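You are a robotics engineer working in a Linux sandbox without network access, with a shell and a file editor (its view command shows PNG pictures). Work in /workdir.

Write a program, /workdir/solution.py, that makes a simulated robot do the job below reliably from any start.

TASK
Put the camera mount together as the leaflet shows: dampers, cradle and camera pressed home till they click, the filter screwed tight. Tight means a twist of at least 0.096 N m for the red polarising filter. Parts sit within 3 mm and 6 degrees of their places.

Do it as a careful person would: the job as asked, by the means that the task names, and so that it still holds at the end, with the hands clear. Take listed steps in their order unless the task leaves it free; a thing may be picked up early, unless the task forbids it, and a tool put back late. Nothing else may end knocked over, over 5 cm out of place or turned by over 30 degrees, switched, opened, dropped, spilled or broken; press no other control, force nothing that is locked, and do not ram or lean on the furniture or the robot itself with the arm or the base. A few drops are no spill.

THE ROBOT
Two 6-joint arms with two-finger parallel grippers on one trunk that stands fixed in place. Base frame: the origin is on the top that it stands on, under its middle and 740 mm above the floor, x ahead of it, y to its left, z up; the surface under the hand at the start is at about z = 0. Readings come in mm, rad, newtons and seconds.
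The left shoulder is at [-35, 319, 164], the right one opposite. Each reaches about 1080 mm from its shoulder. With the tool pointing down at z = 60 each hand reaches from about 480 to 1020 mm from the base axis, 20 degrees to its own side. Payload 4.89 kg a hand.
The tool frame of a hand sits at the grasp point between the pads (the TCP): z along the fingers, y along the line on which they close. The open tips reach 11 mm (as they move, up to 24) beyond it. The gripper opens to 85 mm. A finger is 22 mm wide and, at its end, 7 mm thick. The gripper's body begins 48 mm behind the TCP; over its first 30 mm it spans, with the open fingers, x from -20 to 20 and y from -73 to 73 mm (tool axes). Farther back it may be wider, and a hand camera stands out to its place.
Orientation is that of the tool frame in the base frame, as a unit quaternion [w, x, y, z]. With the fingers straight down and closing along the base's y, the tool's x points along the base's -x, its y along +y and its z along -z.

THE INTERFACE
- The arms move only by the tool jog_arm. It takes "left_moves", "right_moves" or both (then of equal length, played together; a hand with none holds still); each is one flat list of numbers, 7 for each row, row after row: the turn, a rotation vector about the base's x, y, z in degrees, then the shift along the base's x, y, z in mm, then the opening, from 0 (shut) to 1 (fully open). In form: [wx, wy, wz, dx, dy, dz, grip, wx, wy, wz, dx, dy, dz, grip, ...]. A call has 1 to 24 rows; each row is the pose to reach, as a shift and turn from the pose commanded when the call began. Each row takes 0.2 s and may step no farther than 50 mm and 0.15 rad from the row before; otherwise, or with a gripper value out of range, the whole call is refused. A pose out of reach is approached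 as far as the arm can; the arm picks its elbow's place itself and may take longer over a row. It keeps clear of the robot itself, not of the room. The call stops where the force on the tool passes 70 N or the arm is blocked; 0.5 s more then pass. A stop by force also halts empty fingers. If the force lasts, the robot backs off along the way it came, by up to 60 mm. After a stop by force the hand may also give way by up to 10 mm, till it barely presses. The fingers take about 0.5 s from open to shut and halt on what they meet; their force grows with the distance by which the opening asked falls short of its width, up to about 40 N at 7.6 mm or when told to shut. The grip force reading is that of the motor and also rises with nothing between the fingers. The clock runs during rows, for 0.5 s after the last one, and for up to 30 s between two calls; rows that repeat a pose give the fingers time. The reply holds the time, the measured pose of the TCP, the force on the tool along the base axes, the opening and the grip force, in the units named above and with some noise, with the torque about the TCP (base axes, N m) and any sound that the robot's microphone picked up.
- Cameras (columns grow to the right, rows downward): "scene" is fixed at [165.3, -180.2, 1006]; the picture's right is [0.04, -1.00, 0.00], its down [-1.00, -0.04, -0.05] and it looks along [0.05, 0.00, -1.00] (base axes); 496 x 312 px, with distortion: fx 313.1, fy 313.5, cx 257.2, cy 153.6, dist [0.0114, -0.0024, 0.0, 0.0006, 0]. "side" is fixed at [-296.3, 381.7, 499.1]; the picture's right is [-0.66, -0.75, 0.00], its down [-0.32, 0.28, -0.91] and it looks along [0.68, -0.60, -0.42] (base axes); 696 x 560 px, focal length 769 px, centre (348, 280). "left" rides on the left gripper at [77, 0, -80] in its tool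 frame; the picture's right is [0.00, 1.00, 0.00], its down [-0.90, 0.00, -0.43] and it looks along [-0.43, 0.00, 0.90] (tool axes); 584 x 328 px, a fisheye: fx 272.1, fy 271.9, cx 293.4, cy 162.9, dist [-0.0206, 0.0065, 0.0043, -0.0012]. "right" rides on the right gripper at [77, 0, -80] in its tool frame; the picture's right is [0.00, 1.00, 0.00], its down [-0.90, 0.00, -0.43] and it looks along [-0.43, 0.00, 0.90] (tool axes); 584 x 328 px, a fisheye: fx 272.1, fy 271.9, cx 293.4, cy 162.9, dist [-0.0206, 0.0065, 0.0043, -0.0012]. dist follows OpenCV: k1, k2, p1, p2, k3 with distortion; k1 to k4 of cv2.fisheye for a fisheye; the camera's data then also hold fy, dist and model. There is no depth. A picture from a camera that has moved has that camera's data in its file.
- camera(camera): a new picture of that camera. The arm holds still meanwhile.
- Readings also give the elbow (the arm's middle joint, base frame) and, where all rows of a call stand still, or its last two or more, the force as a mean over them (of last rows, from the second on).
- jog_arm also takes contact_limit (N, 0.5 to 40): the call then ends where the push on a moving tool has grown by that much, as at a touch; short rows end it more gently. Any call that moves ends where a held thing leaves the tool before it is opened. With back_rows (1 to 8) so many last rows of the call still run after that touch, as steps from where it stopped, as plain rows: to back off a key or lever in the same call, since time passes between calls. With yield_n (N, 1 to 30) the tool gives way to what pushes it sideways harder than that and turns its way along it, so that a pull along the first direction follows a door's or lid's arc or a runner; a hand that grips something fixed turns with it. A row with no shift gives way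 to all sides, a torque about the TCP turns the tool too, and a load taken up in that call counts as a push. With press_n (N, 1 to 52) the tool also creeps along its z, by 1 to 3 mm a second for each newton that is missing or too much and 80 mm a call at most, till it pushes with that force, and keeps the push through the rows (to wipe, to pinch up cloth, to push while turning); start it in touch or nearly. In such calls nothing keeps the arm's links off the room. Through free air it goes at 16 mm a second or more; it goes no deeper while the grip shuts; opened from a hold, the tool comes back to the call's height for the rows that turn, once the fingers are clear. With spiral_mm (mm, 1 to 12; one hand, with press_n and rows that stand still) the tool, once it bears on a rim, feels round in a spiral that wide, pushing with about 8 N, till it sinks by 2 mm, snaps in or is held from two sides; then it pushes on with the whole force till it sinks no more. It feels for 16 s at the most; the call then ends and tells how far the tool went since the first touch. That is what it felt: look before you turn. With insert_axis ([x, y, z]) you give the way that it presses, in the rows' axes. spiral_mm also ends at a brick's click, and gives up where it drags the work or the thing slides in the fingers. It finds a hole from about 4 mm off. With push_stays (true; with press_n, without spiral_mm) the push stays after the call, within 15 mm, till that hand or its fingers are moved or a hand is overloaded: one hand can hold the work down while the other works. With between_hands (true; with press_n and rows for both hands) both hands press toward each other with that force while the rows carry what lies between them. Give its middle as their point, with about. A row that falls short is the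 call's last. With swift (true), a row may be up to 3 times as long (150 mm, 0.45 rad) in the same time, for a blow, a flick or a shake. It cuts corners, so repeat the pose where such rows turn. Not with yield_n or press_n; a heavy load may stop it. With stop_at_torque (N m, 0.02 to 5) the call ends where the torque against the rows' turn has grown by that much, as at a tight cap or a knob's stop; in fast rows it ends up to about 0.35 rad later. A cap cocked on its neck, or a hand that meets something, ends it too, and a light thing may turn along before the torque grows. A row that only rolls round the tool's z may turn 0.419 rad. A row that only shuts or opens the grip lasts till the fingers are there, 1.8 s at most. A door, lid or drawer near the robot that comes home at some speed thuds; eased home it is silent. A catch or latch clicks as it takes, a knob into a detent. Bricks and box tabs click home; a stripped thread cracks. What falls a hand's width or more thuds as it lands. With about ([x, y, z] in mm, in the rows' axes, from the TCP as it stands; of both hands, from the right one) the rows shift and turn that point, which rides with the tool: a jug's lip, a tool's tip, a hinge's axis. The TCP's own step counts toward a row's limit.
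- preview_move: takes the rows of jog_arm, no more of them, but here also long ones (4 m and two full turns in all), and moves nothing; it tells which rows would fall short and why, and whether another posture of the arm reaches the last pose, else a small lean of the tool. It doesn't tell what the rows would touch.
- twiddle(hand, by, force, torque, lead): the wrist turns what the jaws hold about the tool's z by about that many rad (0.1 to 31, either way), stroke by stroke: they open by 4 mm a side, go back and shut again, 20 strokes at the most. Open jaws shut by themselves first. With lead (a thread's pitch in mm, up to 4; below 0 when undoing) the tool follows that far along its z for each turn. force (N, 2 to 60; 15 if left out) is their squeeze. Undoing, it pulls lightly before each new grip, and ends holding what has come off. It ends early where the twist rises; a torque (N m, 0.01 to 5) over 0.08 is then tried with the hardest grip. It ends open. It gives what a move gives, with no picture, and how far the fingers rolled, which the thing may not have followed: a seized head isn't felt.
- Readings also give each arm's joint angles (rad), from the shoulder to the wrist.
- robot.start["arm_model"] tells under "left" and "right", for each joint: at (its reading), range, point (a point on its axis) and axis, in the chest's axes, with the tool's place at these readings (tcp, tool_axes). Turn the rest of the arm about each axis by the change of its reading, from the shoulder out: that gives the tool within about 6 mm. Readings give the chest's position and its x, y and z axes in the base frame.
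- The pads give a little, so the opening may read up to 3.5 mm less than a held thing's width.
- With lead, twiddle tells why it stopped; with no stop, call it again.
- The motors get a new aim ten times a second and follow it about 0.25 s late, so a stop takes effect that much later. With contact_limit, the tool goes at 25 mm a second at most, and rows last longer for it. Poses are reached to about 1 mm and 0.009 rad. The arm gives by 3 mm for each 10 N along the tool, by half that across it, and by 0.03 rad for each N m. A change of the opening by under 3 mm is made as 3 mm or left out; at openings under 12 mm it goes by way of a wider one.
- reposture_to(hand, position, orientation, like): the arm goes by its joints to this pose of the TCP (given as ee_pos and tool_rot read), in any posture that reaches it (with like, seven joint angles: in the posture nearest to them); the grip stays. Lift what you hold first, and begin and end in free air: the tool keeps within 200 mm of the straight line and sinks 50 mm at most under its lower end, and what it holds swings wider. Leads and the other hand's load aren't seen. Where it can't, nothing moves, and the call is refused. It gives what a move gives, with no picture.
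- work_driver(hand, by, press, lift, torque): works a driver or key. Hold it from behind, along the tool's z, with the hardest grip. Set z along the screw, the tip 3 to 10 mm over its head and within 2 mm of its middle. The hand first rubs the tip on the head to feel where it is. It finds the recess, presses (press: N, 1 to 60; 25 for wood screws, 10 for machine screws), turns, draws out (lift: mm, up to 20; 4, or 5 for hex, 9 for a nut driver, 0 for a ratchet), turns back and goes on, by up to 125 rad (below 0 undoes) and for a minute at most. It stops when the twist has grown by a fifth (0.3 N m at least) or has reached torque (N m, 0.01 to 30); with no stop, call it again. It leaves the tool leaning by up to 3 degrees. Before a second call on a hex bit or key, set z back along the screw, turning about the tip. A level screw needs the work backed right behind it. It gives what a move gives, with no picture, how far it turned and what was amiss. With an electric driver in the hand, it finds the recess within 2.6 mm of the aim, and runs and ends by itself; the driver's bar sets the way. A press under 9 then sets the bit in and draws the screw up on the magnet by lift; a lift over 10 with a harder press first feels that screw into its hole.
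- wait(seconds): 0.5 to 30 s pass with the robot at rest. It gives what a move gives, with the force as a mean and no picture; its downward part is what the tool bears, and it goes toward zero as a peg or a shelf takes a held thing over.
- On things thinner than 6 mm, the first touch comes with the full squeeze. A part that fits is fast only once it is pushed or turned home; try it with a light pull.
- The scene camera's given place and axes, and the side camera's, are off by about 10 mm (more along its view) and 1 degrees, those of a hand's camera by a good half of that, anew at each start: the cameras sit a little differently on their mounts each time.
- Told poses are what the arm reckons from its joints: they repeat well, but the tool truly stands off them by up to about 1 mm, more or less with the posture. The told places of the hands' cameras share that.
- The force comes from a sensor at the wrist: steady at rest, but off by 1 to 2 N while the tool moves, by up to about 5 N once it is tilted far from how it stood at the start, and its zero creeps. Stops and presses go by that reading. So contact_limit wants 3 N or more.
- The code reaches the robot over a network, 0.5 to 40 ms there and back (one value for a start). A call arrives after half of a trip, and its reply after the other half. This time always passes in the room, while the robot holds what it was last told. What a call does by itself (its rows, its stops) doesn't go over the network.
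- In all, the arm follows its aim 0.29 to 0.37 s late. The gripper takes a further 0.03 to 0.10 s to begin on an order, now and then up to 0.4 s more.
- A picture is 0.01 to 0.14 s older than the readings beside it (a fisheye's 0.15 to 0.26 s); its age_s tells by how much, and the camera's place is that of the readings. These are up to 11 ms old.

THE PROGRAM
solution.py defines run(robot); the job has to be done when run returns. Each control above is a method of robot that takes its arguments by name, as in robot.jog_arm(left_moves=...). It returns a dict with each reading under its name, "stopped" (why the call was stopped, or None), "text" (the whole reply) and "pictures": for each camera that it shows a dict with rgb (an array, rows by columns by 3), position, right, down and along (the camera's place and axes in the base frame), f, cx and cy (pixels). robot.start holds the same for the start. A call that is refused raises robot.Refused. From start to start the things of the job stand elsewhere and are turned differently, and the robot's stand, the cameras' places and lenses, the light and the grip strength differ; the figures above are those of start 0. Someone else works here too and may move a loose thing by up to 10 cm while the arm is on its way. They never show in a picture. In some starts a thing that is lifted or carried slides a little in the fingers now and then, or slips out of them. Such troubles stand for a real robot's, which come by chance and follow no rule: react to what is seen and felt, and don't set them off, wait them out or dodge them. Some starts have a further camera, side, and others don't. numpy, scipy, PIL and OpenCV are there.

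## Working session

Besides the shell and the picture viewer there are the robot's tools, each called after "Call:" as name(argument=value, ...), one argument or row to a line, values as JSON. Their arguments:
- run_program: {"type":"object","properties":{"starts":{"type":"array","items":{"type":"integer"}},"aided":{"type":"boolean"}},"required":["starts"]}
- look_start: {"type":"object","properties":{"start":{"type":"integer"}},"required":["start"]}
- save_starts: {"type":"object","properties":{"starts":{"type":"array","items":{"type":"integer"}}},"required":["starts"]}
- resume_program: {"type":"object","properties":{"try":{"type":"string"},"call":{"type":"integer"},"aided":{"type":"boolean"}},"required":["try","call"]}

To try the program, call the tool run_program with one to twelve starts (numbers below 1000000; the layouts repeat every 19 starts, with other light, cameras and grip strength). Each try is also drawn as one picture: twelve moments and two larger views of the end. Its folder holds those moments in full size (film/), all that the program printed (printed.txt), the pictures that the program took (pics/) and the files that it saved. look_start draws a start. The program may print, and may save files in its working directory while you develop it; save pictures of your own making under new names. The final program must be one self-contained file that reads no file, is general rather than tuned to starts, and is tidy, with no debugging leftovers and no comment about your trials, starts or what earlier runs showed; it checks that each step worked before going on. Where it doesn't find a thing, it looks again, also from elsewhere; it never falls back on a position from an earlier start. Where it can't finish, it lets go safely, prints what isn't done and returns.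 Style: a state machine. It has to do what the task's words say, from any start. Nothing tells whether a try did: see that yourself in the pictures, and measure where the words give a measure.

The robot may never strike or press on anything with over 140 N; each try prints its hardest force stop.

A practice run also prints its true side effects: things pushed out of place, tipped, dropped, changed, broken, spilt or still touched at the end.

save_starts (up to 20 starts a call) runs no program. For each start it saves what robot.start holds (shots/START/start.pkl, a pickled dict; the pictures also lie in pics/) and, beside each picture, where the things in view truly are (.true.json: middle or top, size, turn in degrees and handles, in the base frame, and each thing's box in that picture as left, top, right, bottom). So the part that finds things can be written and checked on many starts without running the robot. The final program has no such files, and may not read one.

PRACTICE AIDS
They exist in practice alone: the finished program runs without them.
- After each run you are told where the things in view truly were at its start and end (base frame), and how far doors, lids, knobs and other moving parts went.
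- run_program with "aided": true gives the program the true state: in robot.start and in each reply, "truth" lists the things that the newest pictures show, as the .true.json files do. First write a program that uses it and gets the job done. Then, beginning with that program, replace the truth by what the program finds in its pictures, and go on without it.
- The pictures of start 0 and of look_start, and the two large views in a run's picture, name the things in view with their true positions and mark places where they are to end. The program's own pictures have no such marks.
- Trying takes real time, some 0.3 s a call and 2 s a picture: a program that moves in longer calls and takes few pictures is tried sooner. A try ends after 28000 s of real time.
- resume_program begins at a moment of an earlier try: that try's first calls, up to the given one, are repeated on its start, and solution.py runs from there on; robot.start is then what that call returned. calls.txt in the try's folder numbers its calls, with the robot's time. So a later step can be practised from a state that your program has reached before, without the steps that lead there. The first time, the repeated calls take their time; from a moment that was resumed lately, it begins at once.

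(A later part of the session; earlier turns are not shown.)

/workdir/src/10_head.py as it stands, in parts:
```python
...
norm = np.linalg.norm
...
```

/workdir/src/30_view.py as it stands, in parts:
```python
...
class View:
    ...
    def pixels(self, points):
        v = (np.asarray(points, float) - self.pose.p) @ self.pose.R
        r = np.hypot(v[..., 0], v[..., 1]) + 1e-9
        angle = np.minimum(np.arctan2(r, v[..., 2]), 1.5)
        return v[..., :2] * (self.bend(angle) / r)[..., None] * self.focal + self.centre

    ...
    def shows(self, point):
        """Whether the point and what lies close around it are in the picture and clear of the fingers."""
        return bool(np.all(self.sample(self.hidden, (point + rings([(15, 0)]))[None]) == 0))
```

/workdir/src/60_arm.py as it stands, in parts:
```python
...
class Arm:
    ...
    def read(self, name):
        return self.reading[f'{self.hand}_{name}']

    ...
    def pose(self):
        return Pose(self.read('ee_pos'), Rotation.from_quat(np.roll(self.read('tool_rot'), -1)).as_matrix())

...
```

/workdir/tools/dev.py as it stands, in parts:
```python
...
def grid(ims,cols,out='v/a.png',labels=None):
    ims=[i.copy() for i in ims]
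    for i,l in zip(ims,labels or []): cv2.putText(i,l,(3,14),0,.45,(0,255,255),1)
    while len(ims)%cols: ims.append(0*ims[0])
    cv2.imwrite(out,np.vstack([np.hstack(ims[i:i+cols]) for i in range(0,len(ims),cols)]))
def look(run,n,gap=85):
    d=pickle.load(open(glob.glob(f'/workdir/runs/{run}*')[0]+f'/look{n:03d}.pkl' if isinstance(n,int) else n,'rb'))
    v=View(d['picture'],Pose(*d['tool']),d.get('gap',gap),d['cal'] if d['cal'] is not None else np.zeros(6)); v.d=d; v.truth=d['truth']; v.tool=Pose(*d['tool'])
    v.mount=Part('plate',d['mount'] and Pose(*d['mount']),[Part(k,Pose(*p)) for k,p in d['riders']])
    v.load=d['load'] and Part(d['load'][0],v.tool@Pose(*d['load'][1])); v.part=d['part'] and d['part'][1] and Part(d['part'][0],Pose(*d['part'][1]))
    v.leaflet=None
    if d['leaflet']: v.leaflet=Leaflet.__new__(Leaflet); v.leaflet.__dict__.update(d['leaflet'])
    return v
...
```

Call:
run_program(
  starts=[19,20,21,22,23,24],
  aided=true,
)

```text
start 19: the program ran to its end; ended at 1018 s after 694 calls; force stops 0; side effects: none; picture: runs/032_start19/film.png
truly, at the start (base frame, mm): mount plate middle [251.0, -387.0, 8.0], turned -174.0 degrees; blue rubber damper middle [438.0, 35.0, 8.0], turned 82.0 degrees; blue rubber damper middle [411.0, -29.0, 8.0], turned 68.0 degrees; blue rubber damper middle [434.0, -301.0, 8.0], turned -149.0 degrees; blue rubber damper middle [203.0, 89.0, 8.0], turned 166.0 degrees; orange camera cradle middle [200.0, -185.0, 7.0], turned 169.0 degrees; white survey camera middle [371.0, -215.0, 23.0], turned -87.0 degrees; red polarising filter middle [384.0, -111.0, 6.0], turned -37.0 degrees; camera mount leaflet middle [632.0, -170.0, 133.0], turned -90.0 degrees; scrap tray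 middle [368.0, 150.0, 12.0], turned 0.0 degrees; yellow spinner cone middle [338.0, 350.0, 116.0], turned -90.0 degrees; knurled propeller nut middle [338.0, 350.0, 96.0], turned -90.0 degrees; blue clamp washer middle [338.0, 350.0, 85.0], turned -90.0 degrees; new propeller middle [338.0, 350.0, 76.0], turned -90.0 degrees; thruster leaflet middle [632.0, 350.0, 133.0], turned -90.0 degrees
truly, at the end (base frame, mm): mount plate middle [249.0, -310.0, 8.0], turned -167.0 degrees; blue rubber damper middle [214.0, -340.0, 22.0], turned -114.0 degrees; blue rubber damper middle [294.0, -321.0, 22.0], turned -45.0 degrees; blue rubber damper middle [284.0, -281.0, 22.0], turned 11.0 degrees; blue rubber damper middle [204.0, -299.0, 22.0], turned 151.0 degrees; orange camera cradle middle [249.0, -310.0, 34.0], turned -167.0 degrees; white survey camera middle [249.0, -310.0, 53.0], turned -168.0 degrees; red polarising filter middle [249.0, -310.0, 78.0], turned -44.0 degrees; camera mount leaflet middle [632.0, -170.0, 133.0], turned -90.0 degrees; scrap tray middle [368.0, 150.0, 12.0], turned 0.0 degrees
Trouble: TEST DROP of the damper
Trouble: TEST DROP of the cradle
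Trouble: TEST DROP of the camera
The camera mount is put together.

start 20: the program ran to its end; ended at 817 s after 549 calls; force stops 0; side effects: none; picture: runs/032_start20/film.png
truly, at the start (base frame, mm): mount plate middle [341.0, -248.0, 8.0], turned -54.0 degrees; blue rubber damper middle [362.0, -354.0, 8.0], turned 122.0 degrees; blue rubber damper middle [136.0, -222.0, 8.0], turned -32.0 degrees; blue rubber damper middle [314.0, -139.0, 8.0], turned -80.0 degrees; blue rubber damper middle [255.0, -13.0, 8.0], turned -157.0 degrees; orange camera cradle middle [428.0, -75.0, 7.0], turned 168.0 degrees; white survey camera middle [230.0, -161.0, 23.0], turned 8.0 degrees; red polarising filter middle [477.0, -359.0, 6.0], turned 145.0 degrees; camera mount leaflet middle [624.0, -154.0, 133.0], turned -89.0 degrees; scrap tray middle [368.0, 150.0, 12.0], turned 0.0 degrees
truly, at the end (base frame, mm): mount plate middle [344.0, -249.0, 8.0], turned -53.0 degrees; blue rubber damper middle [352.0, -294.0, 22.0], turned 178.0 degrees; blue rubber damper middle [335.0, -204.0, 22.0], turned 109.0 degrees; blue rubber damper middle [302.0, -229.0, 22.0], turned -127.0 degrees; blue rubber damper middle [385.0, -269.0, 22.0], turned -63.0 degrees; orange camera cradle middle [344.0, -249.0, 34.0], turned 127.0 degrees; white survey camera middle [344.0, -249.0, 53.0], turned -53.0 degrees; red polarising filter middle [344.0, -249.0, 78.0], turned -147.0 degrees; camera mount leaflet middle [624.0, -154.0, 133.0], turned -89.0 degrees; scrap tray middle [368.0, 150.0, 12.0], turned 0.0 degrees
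Trouble: TEST DROP of the damper
Trouble: TEST DROP of the filter
The camera mount is put together.

start 21: the program ran to its end; ended at 1136 s after 805 calls; force stops 0; side effects: none; picture: runs/032_start21/film.png
truly, at the start (base frame, mm): mount plate middle [374.0, -265.0, 8.0], turned 60.0 degrees; blue rubber damper middle [251.0, -92.0, 8.0], turned 157.0 degrees; blue rubber damper middle [169.0, -105.0, 8.0], turned 146.0 degrees; blue rubber damper middle [168.0, -156.0, 8.0], turned 68.0 degrees; blue rubber damper middle [391.0, -19.0, 8.0], turned 52.0 degrees; orange camera cradle middle [399.0, -114.0, 7.0], turned 163.0 degrees; white survey camera middle [235.0, -185.0, 23.0], turned -98.0 degrees; red polarising filter middle [309.0, -434.0, 6.0], turned 0.0 degrees; camera mount leaflet middle [617.0, -158.0, 133.0], turned -86.0 degrees; scrap tray middle [368.0, 100.0, 12.0], turned 0.0 degrees; yellow spinner cone middle [338.0, 300.0, 116.0], turned -90.0 degrees; knurled propeller nut middle [338.0, 300.0, 96.0], turned -90.0 degrees; blue clamp washer middle [338.0, 300.0, 85.0], turned -90.0 degrees; new propeller middle [338.0, 300.0, 76.0], turned -90.0 degrees; thruster leaflet middle [632.0, 300.0, 133.0], turned -90.0 degrees
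truly, at the end (base frame, mm): mount plate middle [376.0, -266.0, 8.0], turned 60.0 degrees; blue rubber damper middle [378.0, -220.0, 22.0], turned 47.0 degrees; blue rubber damper middle [337.0, -291.0, 22.0], turned -150.0 degrees; blue rubber damper middle [415.0, -241.0, 22.0], turned 0.0 degrees; blue rubber damper middle [373.0, -312.0, 22.0], turned -57.0 degrees; orange camera cradle middle [376.0, -266.0, 34.0], turned -120.0 degrees; white survey camera middle [376.0, -266.0, 53.0], turned -120.0 degrees; red polarising filter middle [376.0, -266.0, 80.0], turned 70.0 degrees; scrap tray middle [368.0, 100.0, 12.0], turned 0.0 degrees; camera mount leaflet middle [617.0, -158.0, 133.0], turned -86.0 degrees
Trouble: TEST DROP of the damper
Trouble: TEST DROP of the cradle
Trouble: TEST DROP of the filter
The camera mount is put together.

start 22: the program ran to its end; ended at 1086 s after 744 calls; force stops 0; side effects: none; picture: runs/032_start22/film.png
truly, at the start (base frame, mm): mount plate middle [226.0, -191.0, 8.0], turned 123.0 degrees; blue rubber damper middle [325.0, -219.0, 8.0], turned -91.0 degrees; blue rubber damper middle [202.0, -64.0, 8.0], turned -62.0 degrees; blue rubber damper middle [104.0, -38.0, 8.0], turned 153.0 degrees; blue rubber damper middle [380.0, 0.0, 8.0], turned -25.0 degrees; orange camera cradle middle [359.0, -103.0, 7.0], turned -164.0 degrees; white survey camera middle [255.0, -385.0, 23.0], turned 39.0 degrees; red polarising filter middle [385.0, -268.0, 6.0], turned 168.0 degrees; camera mount leaflet middle [631.0, -136.0, 133.0], turned -91.0 degrees; scrap tray middle [368.0, 150.0, 12.0], turned 0.0 degrees
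truly, at the end (base frame, mm): mount plate middle [227.0, -192.0, 8.0], turned 123.0 degrees; blue rubber damper middle [187.0, -170.0, 22.0], turned 125.0 degrees; blue rubber damper middle [222.0, -147.0, 22.0], turned -119.0 degrees; blue rubber damper middle [267.0, -215.0, 22.0], turned -40.0 degrees; blue rubber damper middle [232.0, -238.0, 22.0], turned -34.0 degrees; orange camera cradle middle [227.0, -192.0, 34.0], turned 123.0 degrees; white survey camera middle [312.0, -340.0, 25.0], turned -41.0 degrees; red polarising filter middle [385.0, -268.0, 6.0], turned 168.0 degrees; masking tape middle [-52.0, -734.0, -162.0], turned 176.0 degrees; ring binder middle [40.0, -730.0, 450.0], turned -180.0 degrees
Trouble: TEST DROP of the damper
Trouble: the damper is not between the fingers
Trouble: TEST DROP of the camera
Trouble: the camera is not to be seen where it was
Trouble: too few viewpoints are in reach
Trouble: too few viewpoints are in reach
Trouble: too few viewpoints are in reach
Trouble: too few viewpoints are in reach
Trouble: too few viewpoints are in reach
Trouble: too few viewpoints are in reach
Trouble: too few viewpoints are in reach
Trouble: too few viewpoints are in reach
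Trouble: the camera is not to be seen where it was
CRASH error("OpenCV(4.12.0) /io/opencv/modules/imgproc/src/imgwarp.cpp:1713: error: (-215:Assertion failed) dst.cols < SHRT_MAX && dst.rows < SHRT_MAX && sr

start 23: the program ran to its end; ended at 891 s after 608 calls; force stops 0; side effects: none; picture: runs/032_start23/film.png
truly, at the start (base frame, mm): mount plate middle [289.0, -324.0, 8.0], turned -168.0 degrees; blue rubber damper middle [190.0, -95.0, 8.0], turned 9.0 degrees; blue rubber damper middle [389.0, -284.0, 8.0], turned -178.0 degrees; blue rubber damper middle [472.0, -192.0, 8.0], turned -90.0 degrees; blue rubber damper middle [362.0, -62.0, 8.0], turned -33.0 degrees; orange camera cradle middle [407.0, 29.0, 7.0], turned -26.0 degrees; white survey camera middle [366.0, -139.0, 23.0], turned 155.0 degrees; red polarising filter middle [356.0, -232.0, 6.0], turned -142.0 degrees; camera mount leaflet middle [607.0, -155.0, 133.0], turned -89.0 degrees; scrap tray middle [368.0, 150.0, 12.0], turned 0.0 degrees; yellow spinner cone middle [338.0, 350.0, 116.0], turned -90.0 degrees; knurled propeller nut middle [338.0, 350.0, 96.0], turned -90.0 degrees
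truly, at the end (base frame, mm): mount plate middle [290.0, -325.0, 8.0], turned -163.0 degrees; blue rubber damper middle [244.0, -317.0, 22.0], turned -88.0 degrees; blue rubber damper middle [323.0, -293.0, 22.0], turned -8.0 degrees; blue rubber damper middle [335.0, -333.0, 22.0], turned 23.0 degrees; blue rubber damper middle [256.0, -357.0, 22.0], turned -152.0 degrees; orange camera cradle middle [290.0, -325.0, 34.0], turned 17.0 degrees; white survey camera middle [290.0, -325.0, 53.0], turned -163.0 degrees; red polarising filter middle [290.0, -325.0, 78.0], turned -140.0 degrees; camera mount leaflet middle [607.0, -155.0, 133.0], turned -89.0 degrees; scrap tray middle [368.0, 150.0, 12.0], turned 0.0 degrees
Trouble: TEST DROP of the damper
Trouble: TEST DROP of the camera
Trouble: the filter is not to be seen where it was
The camera mount is put together.

start 24: the program ran to its end; ended at 1114 s after 772 calls; force stops 0; side effects: none; picture: runs/032_start24/film.png
truly, at the start (base frame, mm): mount plate middle [209.0, -298.0, 8.0], turned -25.0 degrees; blue rubber damper middle [395.0, -265.0, 8.0], turned -122.0 degrees; blue rubber damper middle [394.0, -120.0, 8.0], turned 44.0 degrees; blue rubber damper middle [251.0, -179.0, 8.0], turned -135.0 degrees; blue rubber damper middle [467.0, -88.0, 8.0], turned 18.0 degrees; orange camera cradle middle [322.0, -45.0, 7.0], turned 161.0 degrees; white survey camera middle [474.0, -245.0, 23.0], turned -78.0 degrees; red polarising filter middle [315.0, -264.0, 6.0], turned 167.0 degrees; camera mount leaflet middle [628.0, -173.0, 133.0], turned -90.0 degrees; scrap tray middle [368.0, 150.0, 12.0], turned 0.0 degrees
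truly, at the end (base frame, mm): mount plate middle [169.0, -234.0, 8.0], turned -38.0 degrees; blue rubber damper middle [150.0, -192.0, 22.0], turned 125.0 degrees; blue rubber damper middle [214.0, -243.0, 22.0], turned -34.0 degrees; blue rubber damper middle [124.0, -225.0, 22.0], turned -86.0 degrees; blue rubber damper middle [188.0, -276.0, 22.0], turned -47.0 degrees; orange camera cradle middle [169.0, -234.0, 34.0], turned 142.0 degrees; white survey camera middle [169.0, -234.0, 53.0], turned -38.0 degrees; red polarising filter middle [169.0, -234.0, 78.0], turned 173.0 degrees; camera mount leaflet middle [628.0, -173.0, 133.0], turned -90.0 degrees; scrap tray middle [368.0, 150.0, 12.0], turned 0.0 degrees
Trouble: the plate slipped out of the fingers
Trouble: TEST DROP of the plate
Trouble: TEST DROP of the damper
Trouble: TEST DROP of the cradle
Trouble: TEST DROP of the filter
The camera mount is put together.
```

```bash
cd /workdir && python tools/stats.py 032; grep -n 'TEST DROP of the filter' runs/032_start21/log.txt; awk '/TEST DROP of the filter/{f=1} f' runs/032_start21/log.txt | grep -v ' look [lr]' | cut -c1-230
```

```text
start19 grip 35 turned 1067 0.02 0.02 0.04 0.04 0.04 !-0.04 S!-0.04 presses 6 snaps 6 takes 18
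start20 grip 36 turned 1064 0.03 0.05 0.05 0.02 0.05 !-0.07 S!-0.07 presses 6 snaps 6 takes 13
start21 grip 35 turned 572 !-0.04 S-0.01 !-0.03 S-0.02 !-0.03 S-0.02 !-0.02 S-0.02 !-0.06 S-0.01 !-0.06 S-0.01 !-0.07 S-0.03 !-0.03 S-0.02 !-0.04 S-0.02 !-0.03 S!-0.03 presses 6 snaps 6 takes 17
start22 grip 35 turned   presses 5 snaps 5 takes 13
start23 grip 30 turned 1053 0.01 0.02 0.02 0.02 0.0 !-0.13 S!-0.08 presses 6 snaps 6 takes 13
start24 grip 39 turned 1062 0.06 0.02 0.06 0.04 0.05 !-0.07 S!-0.06 presses 6 snaps 6 takes 18
289:  !! Trouble('TEST DROP of the filter')
  !! Trouble('TEST DROP of the filter')
recover filter t692.8 cpu50
survey filter t696.1 cpu50
   stock pla(377,-265,6/0) fil(415,-427,4/0) 
seek filter t736.5 cpu53
      fit spot/orange [377.3, -266.0, 0.0] d [0.1, -0.3, 0.0] w [0.0, 0.0, 0.0] score 0.69 shown 1.00
choose plate t743.1 cpu53
approach filter t743.1 cpu53
   examined fil(414,-426,4/0)
take filter t778.2 cpu59
   #572 t780.3 l {'contact_limit': 5} [412.3, -423.2, 26.4] 115 aim [412.5, -423.2, 26.5] F [-0.1, 0.5, -0.1] Mz 0.0 gap 55.1 0.0 
      fit take/red [415.2, -426.9, 0.0] d [1.0, -0.1, 0.0] w [0.0, 0.0, -5.5] score 0.70 shown 1.00
   #574 t782.1 l {} [412.3, -423.2, 26.6] 115 aim [412.3, -423.2, 26.4] F [0.0, 0.3, 0.5] Mz -0.01 gap 33.5 35.1 
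   grasp left move 10 10 55
set_down filter t783.6 cpu59
   #579 t791.4 l {'contact_limit': 3.5} [268.1, -306.2, 27.1] 115 aim [268.0, -305.9, 23.2] F [0.1, 0.3, 0.2] Mz -0.01 gap 32.4 34.4 ['stopped in row 16 (left hand): TOUCH']
seek filter t794.5 cpu59
      fit spot/orange [377.1, -265.6, 0.0] d [-0.2, 0.4, 0.0] w [0.0, 0.0, -0.0] score 0.71 shown 1.00
choose plate t798.8 cpu60
approach filter t798.8 cpu60
      fit spot/red [269.8, -307.9, 0.0] d [-0.2, 2.1, 0.0] w [0.0, 0.0, 0.9] score 0.87 shown 1.00
take filter t807.3 cpu60
   #596 t809.7 l {'contact_limit': 5} [269.6, -307.9, 24.6] 75 aim [269.8, -307.9, 25.0] F [-0.5, 0.7, -0.6] Mz -0.02 gap 55.1 0.2 
      fit take/red [269.6, -308.2, 0.0] d [-0.1, -0.3, 0.0] w [0.0, 0.0, -2.6] score 0.73 shown 1.00
   #598 t811.4 l {} [269.6, -307.9, 24.5] 75 aim [269.6, -307.9, 24.6] F [-0.3, 0.2, -1.1] Mz -0.01 gap 32.4 35.0 
   grasp left mount 0 0 55
align filter t812.8 cpu60
      fit load_sits_well/red [408.2, -282.2, 85.8] d [-0.3, 0.8, 0.0] w [0.0, -1.4, 0.0] score 0.67 shown 0.70
      fit track_mount/orange [377.1, -265.2, 0.0] d [-0.0, 0.4, 0.0] w [0.0, 0.0, 0.1] score 0.77 shown 1.00
engage filter t824.4 cpu60
   #609 t826.5 l {'contact_limit': 4} [376.3, -265.7, 98.7] 151 aim [376.6, -265.1, 91.0] F [-0.6, 0.2, 0.3] Mz -0.01 gap 32.4 34.4 ['stopped in row 8 (left hand): TOUCH']
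screw filter t826.5 cpu60
   #610 t830.1 l {'press_n': 10, 'stop_at_torque': 0.1} [376.7, -265.5, 98.4] 88 aim [376.3, -265.7, 98.7] F [-1.2, 0.0, 1.2] Mz -0.04 gap 32.4 34.5 ['stopped in row 9 (left hand): the torque grew by the amount asked']
   turned 63
regrip filter t830.1 cpu60
      fit track_mount/orange [377.3, -265.2, 0.0] d [0.2, -0.1, 0.0] w [0.0, 0.0, 0.1] score 0.69 shown 0.97
   #619 t841.9 l {} [376.3, -266.1, 98.6] 151 aim [376.7, -265.2, 98.4] F [-0.7, 1.0, 2.0] Mz -0.01 gap 34.8 34.9 
screw filter t841.9 cpu60
   #620 t848.8 l {'press_n': 12, 'stop_at_torque': 0.18} [376.2, -265.5, 93.9] 105 aim [376.3, -266.1, 98.6] F [-0.8, -0.5, 11.6] Mz -0.01 gap 32.4 34.1 
   turned 109
regrip filter t848.8 cpu60
      fit track_mount/orange [377.4, -265.4, 0.0] d [0.1, -0.1, 0.0] w [0.0, 0.0, -0.3] score 0.73 shown 0.96
   #629 t861.0 l {} [376.7, -266.1, 98.0] 151 aim [376.9, -266.3, 97.3] F [-0.3, 0.8, -0.5] Mz -0.04 gap 32.4 34.9 
screw filter t861.0 cpu61
   #630 t862.1 l {'press_n': 14, 'stop_at_torque': 0.1} [377.0, -266.6, 97.6] 141 aim [376.7, -266.1, 98.0] F [0.3, 0.3, 1.5] Mz -0.03 gap 32.4 33.7 ['stopped in row 3 (left hand): the torque grew by the amount asked']
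   turned 119
regrip filter t862.1 cpu61
      fit track_mount/orange [377.3, -265.4, 0.0] d [-0.2, -0.0, 0.0] w [0.0, 0.0, 0.1] score 0.72 shown 0.97
   #639 t872.9 l {} [376.0, -266.3, 97.8] 150 aim [376.0, -266.4, 97.8] F [-0.4, 1.3, -0.1] Mz -0.02 gap 34.0 34.7 
screw filter t872.9 cpu61
   #640 t880.5 l {'press_n': 16, 'stop_at_torque': 0.18} [377.0, -266.4, 95.0] 105 aim [376.0, -266.3, 97.8] F [-0.6, 1.1, 17.2] Mz -0.02 gap 32.4 34.3 
   turned 165
regrip filter t880.5 cpu61
      fit track_mount/orange [377.2, -265.4, 0.0] d [-0.0, 0.0, 0.0] w [0.0, 0.0, -0.2] score 0.70 shown 0.96
   #649 t892.3 l {} [376.7, -266.5, 97.9] 151 aim [376.6, -266.7, 97.8] F [-0.3, 0.7, -0.9] Mz -0.01 gap 32.4 34.5 
screw filter t892.3 cpu61
   #650 t893.5 l {'press_n': 16, 'stop_at_torque': 0.1} [376.6, -266.4, 97.2] 137 aim [376.7, -266.5, 97.9] F [0.2, 0.6, 0.7] Mz -0.03 gap 32.4 34.3 ['stopped in row 4 (left hand): the torque grew by the amount asked']
   turned 178
regrip filter t893.5 cpu61
      fit track_mount/orange [377.3, -265.6, 0.0] d [0.1, -0.2, 0.0] w [0.0, 0.0, 0.1] score 0.72 shown 0.96
   #659 t904.0 l {} [376.2, -266.1, 97.6] 150 aim [376.2, -266.1, 97.5] F [-0.2, 1.1, -0.6] Mz -0.04 gap 34.3 34.9 
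screw filter t904.0 cpu61
   #660 t912.1 l {'press_n': 16, 'stop_at_torque': 0.18} [376.5, -266.9, 94.3] 104 aim [376.2, -266.1, 97.6] F [-1.1, 0.8, 17.2] Mz -0.02 gap 32.4 34.4 
   turned 224
regrip filter t912.1 cpu61
      fit track_mount/orange [377.3, -265.6, 0.0] d [0.0, -0.0, 0.0] w [0.0, 0.0, 0.1] score 0.69 shown 0.97
   #670 t925.5 l {} [376.5, -265.1, 97.4] 151 aim [376.6, -264.9, 97.3] F [-1.0, 0.7, -1.1] Mz -0.02 gap 32.4 34.8 
screw filter t925.5 cpu61
   #671 t926.6 l {'press_n': 16, 'stop_at_torque': 0.1} [376.5, -265.7, 97.2] 141 aim [376.5, -265.1, 97.4] F [0.3, 2.3, 1.3] Mz -0.02 gap 32.4 35.2 ['stopped in row 3 (left hand): the torque grew by the amount asked']
   turned 234
regrip filter t926.6 cpu61
      fit track_mount/orange [377.2, -265.4, 0.0] d [-0.1, 0.1, 0.0] w [0.0, 0.0, 0.0] score 0.70 shown 0.97
   #677 t933.6 l {} [376.5, -265.6, 98.1] 151 aim [376.6, -265.6, 98.1] F [-0.3, 0.8, -0.9] Mz -0.01 gap 34.0 34.8 
screw filter t933.6 cpu61
   #678 t941.7 l {'press_n': 16, 'stop_at_torque': 0.18} [376.7, -265.9, 94.8] 105 aim [376.5, -265.6, 98.1] F [-1.3, 0.3, 15.2] Mz -0.02 gap 32.4 34.5 
   turned 279
regrip filter t941.7 cpu61
      fit track_mount/orange [377.3, -265.1, 0.0] d [0.1, 0.3, 0.0] w [0.0, 0.0, -0.2] score 0.72 shown 0.96
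   #687 t953.9 l {} [376.1, -265.2, 97.9] 151 aim [376.1, -265.2, 97.8] F [-0.3, 0.3, -1.2] Mz -0.04 gap 32.4 34.9 
screw filter t953.9 cpu61
   #688 t955.1 l {'press_n': 16, 'stop_at_torque': 0.1} [376.2, -265.7, 97.5] 139 aim [376.1, -265.2, 97.9] F [0.3, 0.9, 0.7] Mz -0.06 gap 32.4 34.8 ['stopped in row 3 (left hand): the torque grew by the amount asked']
   turned 291
regrip filter t955.1 cpu61
      fit track_mount/orange [377.5, -265.5, 0.0] d [0.2, -0.3, 0.0] w [0.0, 0.0, -0.1] score 0.72 shown 0.96
   #699 t968.1 l {} [377.0, -266.6, 98.9] 151 aim [377.0, -266.5, 98.8] F [-1.1, 1.5, -0.7] Mz -0.02 gap 34.0 34.5 
screw filter t968.1 cpu61
   #700 t976.1 l {'press_n': 16, 'stop_at_torque': 0.18} [377.2, -266.9, 95.7] 105 aim [377.0, -266.6, 98.9] F [-0.7, 0.0, 14.6] Mz -0.01 gap 32.4 34.6 
   turned 337
regrip filter t976.1 cpu61
      fit track_mount/orange [377.6, -265.4, 0.0] d [0.1, 0.1, 0.0] w [0.0, 0.0, 0.0] score 0.69 shown 0.96
   #706 t984.8 l {} [376.7, -265.7, 98.2] 151 aim [376.7, -265.7, 98.1] F [-0.2, 1.0, -0.6] Mz -0.04 gap 32.4 34.9 
screw filter t984.8 cpu62
   #707 t985.9 l {'press_n': 16, 'stop_at_torque': 0.1} [377.0, -265.9, 97.7] 141 aim [376.7, -265.7, 98.2] F [1.3, 1.1, 0.7] Mz -0.06 gap 32.4 34.6 ['stopped in row 3 (left hand): the torque grew by the amount asked']
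   turned 347
regrip filter t985.9 cpu62
      fit track_mount/orange [377.2, -265.6, 0.0] d [-0.4, -0.2, 0.0] w [0.0, 0.0, -0.0] score 0.68 shown 0.96
   #716 t996.5 l {} [375.8, -266.0, 98.1] 151 aim [376.7, -266.1, 98.1] F [-0.5, 0.5, -0.6] Mz -0.03 gap 34.0 34.8 
screw filter t996.5 cpu62
   #717 t1004.5 l {'press_n': 16, 'stop_at_torque': 0.18} [376.2, -266.3, 95.2] 105 aim [375.8, -266.0, 98.1] F [-1.0, -0.9, 14.8] Mz -0.01 gap 32.4 34.7 
   turned 393
regrip filter t1004.5 cpu62
      fit track_mount/orange [377.5, -265.5, 0.0] d [0.3, 0.1, 0.0] w [0.0, 0.0, -0.2] score 0.74 shown 0.96
   #726 t1016.7 l {} [375.6, -265.7, 98.4] 151 aim [375.6, -265.6, 98.2] F [-0.6, 0.4, 1.6] Mz -0.04 gap 32.4 34.7 
screw filter t1016.7 cpu62
   #727 t1017.9 l {'press_n': 16, 'stop_at_torque': 0.1} [376.0, -266.1, 98.4] 140 aim [375.6, -265.7, 98.4] F [-0.4, 1.1, 0.9] Mz -0.07 gap 32.4 34.1 ['stopped in row 3 (left hand): the torque grew by the amount asked']
   turned 404
regrip filter t1017.9 cpu62
      fit track_mount/orange [377.4, -265.6, 0.0] d [-0.0, -0.1, 0.0] w [0.0, 0.0, 0.1] score 0.65 shown 0.97
   #736 t1028.7 l {} [376.3, -266.0, 98.3] 151 aim [376.3, -266.0, 98.1] F [-0.9, 0.9, -0.3] Mz -0.03 gap 34.0 34.9 
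screw filter t1028.7 cpu62
   #737 t1036.3 l {'press_n': 16, 'stop_at_torque': 0.18} [376.5, -266.5, 94.4] 105 aim [376.3, -266.0, 98.3] F [-0.6, 0.8, 15.9] Mz -0.03 gap 32.4 34.8 
   turned 450
regrip filter t1036.3 cpu62
      fit track_mount/orange [377.6, -265.6, 0.0] d [0.1, -0.1, 0.0] w [0.0, 0.0, -0.2] score 0.72 shown 0.96
   #747 t1049.7 l {} [376.4, -266.4, 98.8] 151 aim [376.4, -266.5, 98.6] F [-0.7, 1.4, -1.1] Mz -0.02 gap 32.4 34.4 
screw filter t1049.7 cpu62
   #748 t1050.8 l {'press_n': 16, 'stop_at_torque': 0.1} [376.8, -266.7, 98.2] 141 aim [376.4, -266.4, 98.8] F [0.2, 0.0, 0.6] Mz -0.03 gap 32.4 34.5 ['stopped in row 3 (left hand): the torque grew by the amount asked']
   turned 460
regrip filter t1050.8 cpu62
      fit track_mount/orange [377.1, -265.6, 0.0] d [-0.5, 0.1, 0.0] w [0.0, 0.0, 0.1] score 0.70 shown 0.97
   #758 t1062.6 l {} [375.7, -266.2, 97.8] 150 aim [375.6, -266.3, 97.7] F [0.2, 1.0, -1.0] Mz -0.05 gap 34.0 34.8 
screw filter t1062.6 cpu62
   #759 t1071.0 l {'press_n': 16, 'stop_at_torque': 0.18} [376.9, -266.6, 94.5] 105 aim [375.7, -266.2, 97.8] F [-0.9, 1.3, 15.4] Mz -0.02 gap 32.4 35.3 
   turned 506
regrip filter t1071.0 cpu62
      fit track_mount/orange [377.5, -265.8, 0.0] d [0.5, -0.2, 0.0] w [0.0, 0.0, 0.1] score 0.66 shown 0.96
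   #766 t1080.8 l {} [376.4, -266.0, 98.0] 151 aim [376.4, -266.4, 98.1] F [-0.2, 0.9, -0.9] Mz -0.04 gap 32.4 35.1 
screw filter t1080.8 cpu62
   #767 t1081.9 l {'press_n': 16, 'stop_at_torque': 0.1} [376.5, -266.4, 97.1] 142 aim [376.4, -266.0, 98.0] F [-0.7, 2.0, 0.8] Mz -0.04 gap 32.4 34.1 ['stopped in row 3 (left hand): the torque grew by the amount asked']
   turned 515
regrip filter t1081.9 cpu62
      fit track_mount/orange [377.4, -265.9, 0.0] d [-0.1, -0.1, 0.0] w [0.0, 0.0, -0.1] score 0.68 shown 0.96
   #776 t1092.4 l {} [376.7, -266.6, 98.4] 150 aim [376.7, -266.4, 98.3] F [-0.5, 0.4, 0.2] Mz -0.02 gap 34.0 34.7 
screw filter t1092.4 cpu62
   #777 t1100.1 l {'press_n': 16, 'stop_at_torque': 0.18} [377.1, -267.3, 96.1] 105 aim [376.7, -266.6, 98.4] F [-1.6, 0.8, 16.7] Mz -0.02 gap 32.4 34.9 
   turned 560
regrip filter t1100.1 cpu62
      fit track_mount/orange [377.4, -265.7, 0.0] d [0.0, 0.1, 0.0] w [0.0, 0.0, -0.1] score 0.69 shown 0.96
   #784 t1109.8 l {} [376.2, -265.8, 97.9] 151 aim [376.2, -265.8, 97.9] F [-0.4, 1.5, -1.4] Mz -0.04 gap 32.4 34.8 
screw filter t1109.8 cpu63
   #785 t1111.0 l {'press_n': 16, 'stop_at_torque': 0.1} [376.9, -266.6, 97.6] 139 aim [376.2, -265.8, 97.9] F [-1.5, 0.8, 0.9] Mz -0.03 gap 32.4 34.2 ['stopped in row 4 (left hand): the torque grew by the amount asked']
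   turned 572
regrip filter t1111.0 cpu63
      fit track_mount/orange [377.5, -265.8, 0.0] d [0.1, -0.1, 0.0] w [0.0, 0.0, -0.1] score 0.67 shown 0.96
   #794 t1121.5 l {} [377.1, -266.5, 97.3] 151 aim [377.1, -266.5, 97.2] F [-0.6, 1.1, -1.2] Mz -0.02 gap 34.3 35.0 
screw filter t1121.5 cpu63
   #795 t1124.3 l {'press_n': 16, 'stop_at_torque': 0.18} [377.5, -267.2, 93.8] 136 aim [377.1, -266.5, 97.3] F [-0.7, 1.6, 0.8] Mz -0.03 gap 32.4 34.8 ['stopped in row 9 (left hand): the torque grew by the amount asked']
inspect filter t1127.5 cpu63
      fit spot/orange [377.2, -265.8, 0.0] d [-0.3, -0.0, 0.0] w [0.0, 0.0, -0.1] score 0.63 shown 1.00
      fit inspect/red [378.3, -266.8, 72.5] d [1.1, -0.9, 0.0] w [0.0, 0.0, -6.5] score 0.36 shown 1.00
choose filter t1131.3 cpu63
finish filter t1131.3 cpu63
```

```bash
cd /workdir && awk '/TEST DROP of the camera/{f=1} f' runs/032_start22/log.txt | cut -c1-200 | head -120; tail -30 runs/032_start22/log.txt | cut -c1-160
```

```text
  !! Trouble('TEST DROP of the camera')
recover camera t626.1 cpu41
survey camera t629.5 cpu41
   #463 look l [295.0, -170.0, 328.0] -180 -20
   #467 look l [333.0, -93.0, 322.0] 110 0
   #471 look l [290.0, -182.0, 317.0] 20 -20
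   #476 look l [334.0, -218.0, 315.0] -110 -5
   #480 look l [296.0, -170.0, 205.0] -180 28
   #484 look l [375.0, -157.0, 175.0] 140 0
   #488 look l [301.0, -330.0, 220.0] 110 -5
   stock pla(227,-192,6/0) fil(385,-268,4/0) {'camera': 1}
seek camera t669.1 cpu62
   #492 look l [243.0, -134.0, 163.0] -160 0
   #497 look l [383.0, -134.0, 164.0] -160 0
   #501 look l [103.0, -134.0, 163.0] -160 0
   #505 look l [244.0, -293.0, 164.0] -160 0
   #509 look l [383.0, -293.0, 164.0] -160 0
   #513 look l [110.0, -255.0, 164.0] 140 0
   #517 look l [243.0, 16.0, 164.0] -160 0
   #521 look l [383.0, 17.0, 164.0] -160 0
   #525 look l [104.0, 16.0, 164.0] -160 0
   #529 look l [243.0, -444.0, 164.0] -160 0
   #533 look l [407.0, -392.0, 164.0] 110 0
   #537 look l [179.0, -436.0, 164.0] -10 0
   #541 look l [226.0, -192.0, 85.0] -10 0
      fit spot/orange [226.8, -193.1, 0.0] d [-0.8, -0.1, 0.0] w [0.0, 0.0, -0.0] score 0.81 shown 1.00
choose plate t752.4 cpu74
approach camera t752.4 cpu74
   #545 look l [-26.0, 137.0, 106.0] 20 0
   #550 look l [-29.0, 134.0, 105.0] -100 0
   #554 look l [-31.0, 135.0, 106.0] -160 0
   #558 look l [-30.0, 139.0, 105.0] 110 0
   #562 look l [-27.0, 131.0, 87.0] 109 0
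      fit spot/light [-30.9, 134.3, 0.0] d [-2.1, -2.0, 0.0] w [0.0, 0.0, -7.1] score 0.08 shown 1.00
   #566 look l [-40.0, 136.0, 123.0] 180 0
      fit spot/light [-31.1, 137.5, 0.0] d [-2.3, 1.2, 0.0] w [0.0, 0.0, 3.2] score 0.04 shown 1.00
   #570 look l [-51.0, 118.0, 159.0] -140 0
      fit spot/light [-32.7, 136.2, 0.0] d [-4.0, -0.1, 0.0] w [0.0, 0.0, -19.7] score 0.16 shown 1.00
  !! Trouble('the camera is not to be seen where it was')
recover camera t801.1 cpu93
survey camera t803.8 cpu93
  !! Trouble('too few viewpoints are in reach')
recover camera t803.8 cpu95
survey camera t806.9 cpu95
  !! Trouble('too few viewpoints are in reach')
recover camera t806.9 cpu96
survey camera t809.8 cpu96
  !! Trouble('too few viewpoints are in reach')
recover camera t809.8 cpu97
survey camera t812.7 cpu97
  !! Trouble('too few viewpoints are in reach')
recover camera t812.7 cpu99
survey camera t815.7 cpu99
  !! Trouble('too few viewpoints are in reach')
recover camera t815.7 cpu100
survey camera t818.5 cpu100
  !! Trouble('too few viewpoints are in reach')
recover camera t818.5 cpu101
survey camera t821.0 cpu101
  !! Trouble('too few viewpoints are in reach')
recover camera t821.0 cpu102
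survey camera t823.4 cpu102
  !! Trouble('too few viewpoints are in reach')
recover camera t823.4 cpu103
survey camera t825.9 cpu103
   #584 look l [290.0, -182.0, 317.0] 20 -20
   #590 look l [334.0, -217.0, 315.0] -110 -5
   #595 look l [295.0, -170.0, 205.0] -180 28
   #599 look l [375.0, -157.0, 175.0] 140 0
   #603 look l [301.0, -330.0, 220.0] 110 -5
   stock pla(227,-192,6/0) fil(385,-268,4/0) {'camera': 1}
seek camera t859.5 cpu122
   #608 look l [294.0, -157.0, 163.0] -70 0
   #612 look l [433.0, -157.0, 164.0] -70 0
   #616 look l [133.0, -158.0, 164.0] -100 0
   #620 look l [273.0, -319.0, 164.0] -100 0
   #624 look l [434.0, -317.0, 163.0] -70 0
   #630 look l [178.0, -287.0, 164.0] -10 0
   #634 look l [226.0, -192.0, 85.0] -10 0
      fit spot/orange [227.1, -192.8, 0.0] d [-0.6, 0.2, 0.0] w [0.0, 0.0, 0.2] score 0.82 shown 1.00
choose plate t920.3 cpu129
approach camera t920.3 cpu129
   #638 look l [180.0, -490.0, 121.0] 20 30
   #642 look l [179.0, -489.0, 120.0] 20 30
   #646 look l [180.0, -488.0, 121.0] 20 30
   #650 look l [180.0, -490.0, 121.0] 19 30
   #654 look l [219.0, -475.0, 149.0] 19 30
      fit spot/light [95.0, -519.9, 0.0] d [-3.1, -1.4, 0.0] w [0.0, 0.0, -11.6] score 0.23 shown 1.00
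   #658 look l [188.0, -467.0, 133.0] 30 30
      fit spot/light [99.0, -518.4, 0.0] d [0.8, 0.1, 0.0] w [0.0, 0.0, -6.1] score 0.29 shown 1.00
   #662 look l [203.0, -431.0, 155.0] 40 30
      fit spot/light [98.3, -519.9, 0.0] d [0.1, -1.4, 0.0] w [0.0, 0.0, 6.7] score 0.25 shown 1.00
  !! Trouble('the camera is not to be seen where it was')
recover camera t959.8 cpu152
survey camera t962.2 cpu152
   #671 look l [295.0, -170.0, 328.0] 180 -20
   #675 look l [333.0, -92.0, 323.0] 110 0
   #679 look l [290.0, -182.0, 317.0] 20 -20
   #684 look l [334.0, -217.0, 315.0] -110 -5
   #688 look l [296.0, -170.0, 205.0] 180 28
   #692 look l [374.0, -157.0, 174.0] 140 0
   #696 look l [300.0, -330.0, 220.0] 110 -5
   stock pla(227,-192,6/0) fil(385,-268,4/0) {'camera': 1}
seek camera t1001.8 cpu171
   #700 look l [317.0, -134.0, 164.0] -20 0
   #704 look l [456.0, -134.0, 163.0] -20 0
   #708 look l [176.0, -134.0, 164.0] -20 0
   #712 look l [317.0, -293.0, 163.0] -20 0
   #716 look l [457.0, -294.0, 163.0] -20 0
   #720 look l [177.0, -294.0, 164.0] -20 0
   #724 look l [226.0, -192.0, 84.0] -20 0
      fit spot/orange [226.8, -193.0, 0.0] d [-0.8, -0.1, 0.0] w [0.0, 0.0, 0.0] score 0.84 shown 1.00
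choose plate t1051.2 cpu178
approach camera t1051.2 cpu178
   #730 look l [214.0, -523.0, 103.0] -90 -15
   #735 look l [214.0, -518.0, 102.0] 90 15
   #740 look l [213.0, -523.0, 103.0] -90 -15
   #744 look l [214.0, -523.0, 103.0] -90 -15
  !! error("OpenCV(4.12.0) /io/opencv/modules/imgproc/src/imgwarp.cpp:1713: error: (-215:Assertion failed) dst.cols < SHRT_MAX && dst.rows < SHRT_MAX && src.cols < SHRT_MAX && src.rows < SHRT_MAX in f
Traceback (most recent call last):
  File "solution.py", line 1049, in examine
    if views and (pose := self.find_again(views, part, fallen=True)):
                          ~~~~~~~~~~~~~~~^^^^^^^^^^^^^^^^^^^^^^^^^^
  File "solution.py", line 990, in find_again
    finds = sorted(self.find_loose(views, part.kind, fallen, part), key=lambda f: apart(f.middle, part.middle) // 30)
                   ~~~~~~~~~~~~~~~^^^^^^^^^^^^^^^^^^^^^^^^^^^^^^^^
  File "solution.py", line 981, in find_loose
    finds = search([view.without(known) for view in views], self.leaflet, Part(kind), self.mount.pose, fallen)
  File "solution.py", line 532, in search
    rough = sorted((fit(nearest, outlines, start, slack, reaches=(5, 3)) for start in starts),
  File "solution.py", line 532, in <genexpr>
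    rough = sorted((fit(nearest, outlines, start, slack, reaches=(5, 3)) for start in starts),
                    ~~~^^^^^^^^^^^^^^^^^^^^^^^^^^^^^^^^^^^^^^^^^^^^^^^^^
  File "solution.py", line 1506, in fit
    f = _fit(views, outlines, start, *a, **k); who = _sys._getframe(1).f_code.co_name
  File "solution.py", line 421, in fit
    edges, counts = zip(*(find_edges(v, o, moved(amounts), reach) for v in views for o in outlines))
                    ~~~^^^^^^^^^^^^^^^^^^^^^^^^^^^^^^^^^^^^^^^^^^^^^^^^^^^^^^^^^^^^^^^^^^^^^^^^^^^^^
  File "solution.py", line 421, in <genexpr>
    edges, counts = zip(*(find_edges(v, o, moved(amounts), reach) for v in views for o in outlines))
                          ~~~~~~~~~~^^^^^^^^^^^^^^^^^^^^^^^^^^^^^
  File "solution.py", line 381, in find_edges
    profile = view.sample(view.channel[outline.channel], across)
  File "solution.py", line 259, in sample
    values = cv2.remap(image.astype(np.float32), uv[..., 0], uv[..., 1], cv2.INTER_LINEAR, borderValue=np.nan)
cv2.error: OpenCV(4.12.0) /io/opencv/modules/imgproc/src/imgwarp.cpp:1713: error: (-215:Assertion failed) dst.cols < SHRT_MAX && dst.rows < SHRT_MAX && src.cols
```

```bash
cd /workdir && ls runs/032_start21/look5[5-9]* runs/032_start21/look60* runs/032_start21/look79* runs/032_start21/look8*; cat > /tmp/a.py <<'E'
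exec(open('tools/dev.py').read())
ims=[];lab=[]
def crop(v,c,size=90,sc=4):
    im=cv2.resize((255*(v.rgb[...,::-1]/255.)**.7).astype(np.uint8),None,fx=sc,fy=sc,interpolation=cv2.INTER_CUBIC)
    c=v.pixels(c)*sc
    return cv2.getRectSubPix(im,(size*sc,size*sc),(float(round(c[0])),float(round(c[1]))))
for run,lo,hi in (('032_start21',440,610),('032_start21',797,900)):
  for f in sorted(glob.glob(f'runs/{run}/look*.pkl')):
    n=int(f.split('look')[1][:-4])
    if not lo<=n<=hi: continue
    v=look(run,n); t=[t for t in v.truth if 'filter' in t['name']]
    if t and norm(np.array(t[0]['centre'])-v.pose.p)<200:
        print(n,v.d['state'],t[0]); ims.append(crop(v,t[0]['centre'],110,2)); lab.append(f"{n} {t[0].get('tilt')}")
grid(ims,5,labels=lab)
E
python /tmp/a.py
```

```text
runs/032_start21/look554.pkl
runs/032_start21/look559.pkl
runs/032_start21/look563.pkl
runs/032_start21/look567.pkl
runs/032_start21/look573.pkl
runs/032_start21/look586.pkl
runs/032_start21/look591.pkl
runs/032_start21/look597.pkl
runs/032_start21/look603.pkl
runs/032_start21/look802.pkl
465 inspect {'name': 'red polarising filter', 'centre': [309.0, -434.0, 6.0], 'size': [35.0, 35.0, 11.0], 'yaw': 0.0, 'tilt': 0, 'foot_top_z': [0.0, 11.0]}
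496 approach {'name': 'red polarising filter', 'centre': [309.0, -434.0, 6.0], 'size': [35.0, 35.0, 11.0], 'yaw': 0.0, 'tilt': 0, 'foot_top_z': [0.0, 11.0]}
502 take {'name': 'red polarising filter', 'centre': [309.0, -434.0, 6.0], 'size': [35.0, 35.0, 11.0], 'yaw': 0.0, 'tilt': 0, 'foot_top_z': [0.0, 11.0]}
554 approach {'name': 'red polarising filter', 'centre': [414.0, -427.0, 6.0], 'size': [35.0, 35.0, 11.0], 'yaw': 84.0, 'tilt': 180, 'foot_top_z': [0.0, 11.0]}
559 approach {'name': 'red polarising filter', 'centre': [414.0, -427.0, 6.0], 'size': [35.0, 35.0, 11.0], 'yaw': 84.0, 'tilt': 180, 'foot_top_z': [0.0, 11.0]}
563 approach {'name': 'red polarising filter', 'centre': [414.0, -427.0, 6.0], 'size': [35.0, 35.0, 11.0], 'yaw': 84.0, 'tilt': 180, 'foot_top_z': [0.0, 11.0]}
567 approach {'name': 'red polarising filter', 'centre': [414.0, -427.0, 6.0], 'size': [35.0, 35.0, 11.0], 'yaw': 84.0, 'tilt': 180, 'foot_top_z': [0.0, 11.0]}
573 take {'name': 'red polarising filter', 'centre': [414.0, -427.0, 6.0], 'size': [35.0, 35.0, 11.0], 'yaw': 84.0, 'tilt': 180, 'foot_top_z': [0.0, 11.0]}
591 approach {'name': 'red polarising filter', 'centre': [269.0, -308.0, 6.0], 'size': [35.0, 35.0, 11.0], 'yaw': 93.0, 'tilt': 180, 'foot_top_z': [0.0, 11.0]}
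597 take {'name': 'red polarising filter', 'centre': [269.0, -308.0, 6.0], 'size': [35.0, 35.0, 11.0], 'yaw': 93.0, 'tilt': 180, 'foot_top_z': [0.0, 11.0]}
603 align {'name': 'red polarising filter', 'centre': [407.0, -283.0, 92.0], 'size': [35.0, 35.0, 11.0], 'yaw': 172.0, 'tilt': 179, 'foot_top_z': [86.0, 98.0]}
802 inspect {'name': 'red polarising filter', 'centre': [376.0, -266.0, 80.0], 'size': [35.0, 35.0, 11.0], 'yaw': 70.0, 'tilt': 180, 'foot_top_z': [74.0, 85.0]}ls: cannot access 'runs/032_start21/look79*': No such file or directory
```

View /workdir/v/a.png

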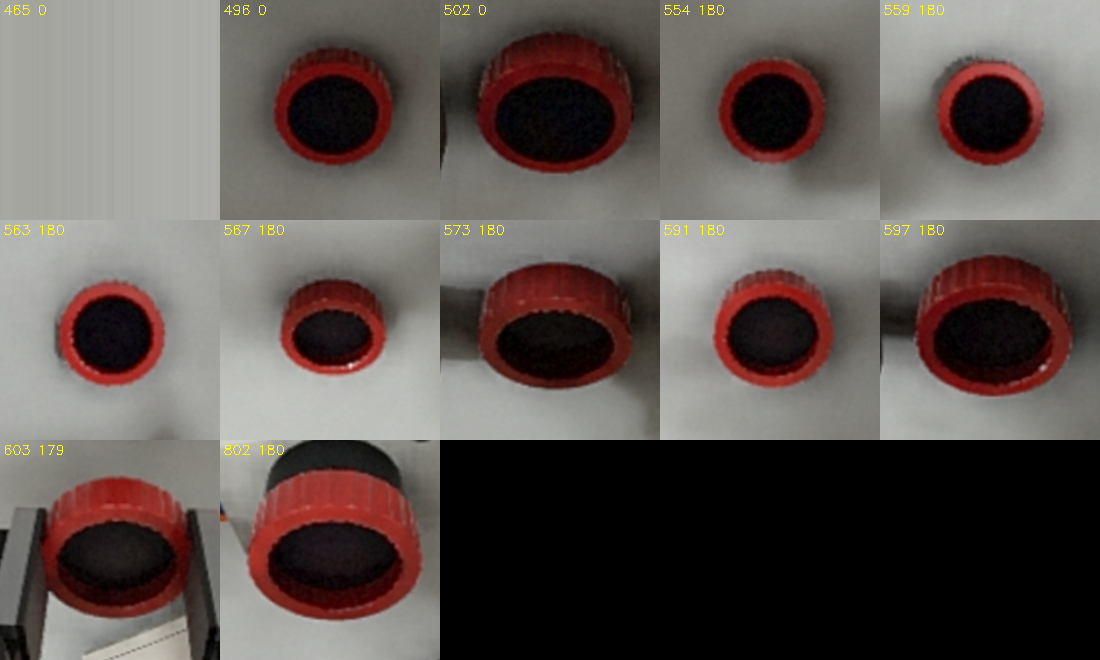

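```bash
cd /workdir && cat >> tools/dev.py <<'E'
def crop(v,c,size=90,sc=4):
    im=cv2.resize((255*(v.rgb[...,::-1]/255.)**.7).astype(np.uint8),None,fx=sc,fy=sc,interpolation=cv2.INTER_CUBIC)
    c=v.pixels(c)*sc
    return cv2.getRectSubPix(im,(size*sc,size*sc),(float(round(c[0])),float(round(c[1]))))
def looks(run,lo=0,hi=9999):
    ns=sorted(int(f.split('look')[1][:-4]) for f in glob.glob(glob.glob(f'/workdir/runs/{run}*')[0]+'/look*.pkl'))
    for n in ns:
        if lo<=n<=hi:
            v=look(run,n); v.n=n; yield v
def show(run,lo,hi,name,far=400,size=110,sc=2,cols=5):
    ims=[];lab=[]
    for v in looks(run,lo,hi):
        t=[t for t in v.truth or [] if name in t['name'].split()[-1]]
        if t and norm(np.array(t[0]['centre'])-v.pose.p)<far and v.shows(np.array(t[0]['centre'])):
            ims.append(crop(v,t[0]['centre'],size,sc)); lab.append(f"{v.n} {t[0].get('tilt')}"); last=t[0]
    print(last); grid(ims,cols,labels=lab)
E
cat > /tmp/a.py <<'E'
exec(open('tools/dev.py').read())
show('032_start22',460,545,'camera',size=75,sc=3)
E
python /tmp/a.py
```

```text
{'name': 'white survey camera', 'centre': [312.0, -340.0, 25.0], 'size': [58.0, 40.0, 46.0], 'yaw': -41.0, 'tilt': 137, 'foot_top_z': [-12.0, 62.0]}
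```

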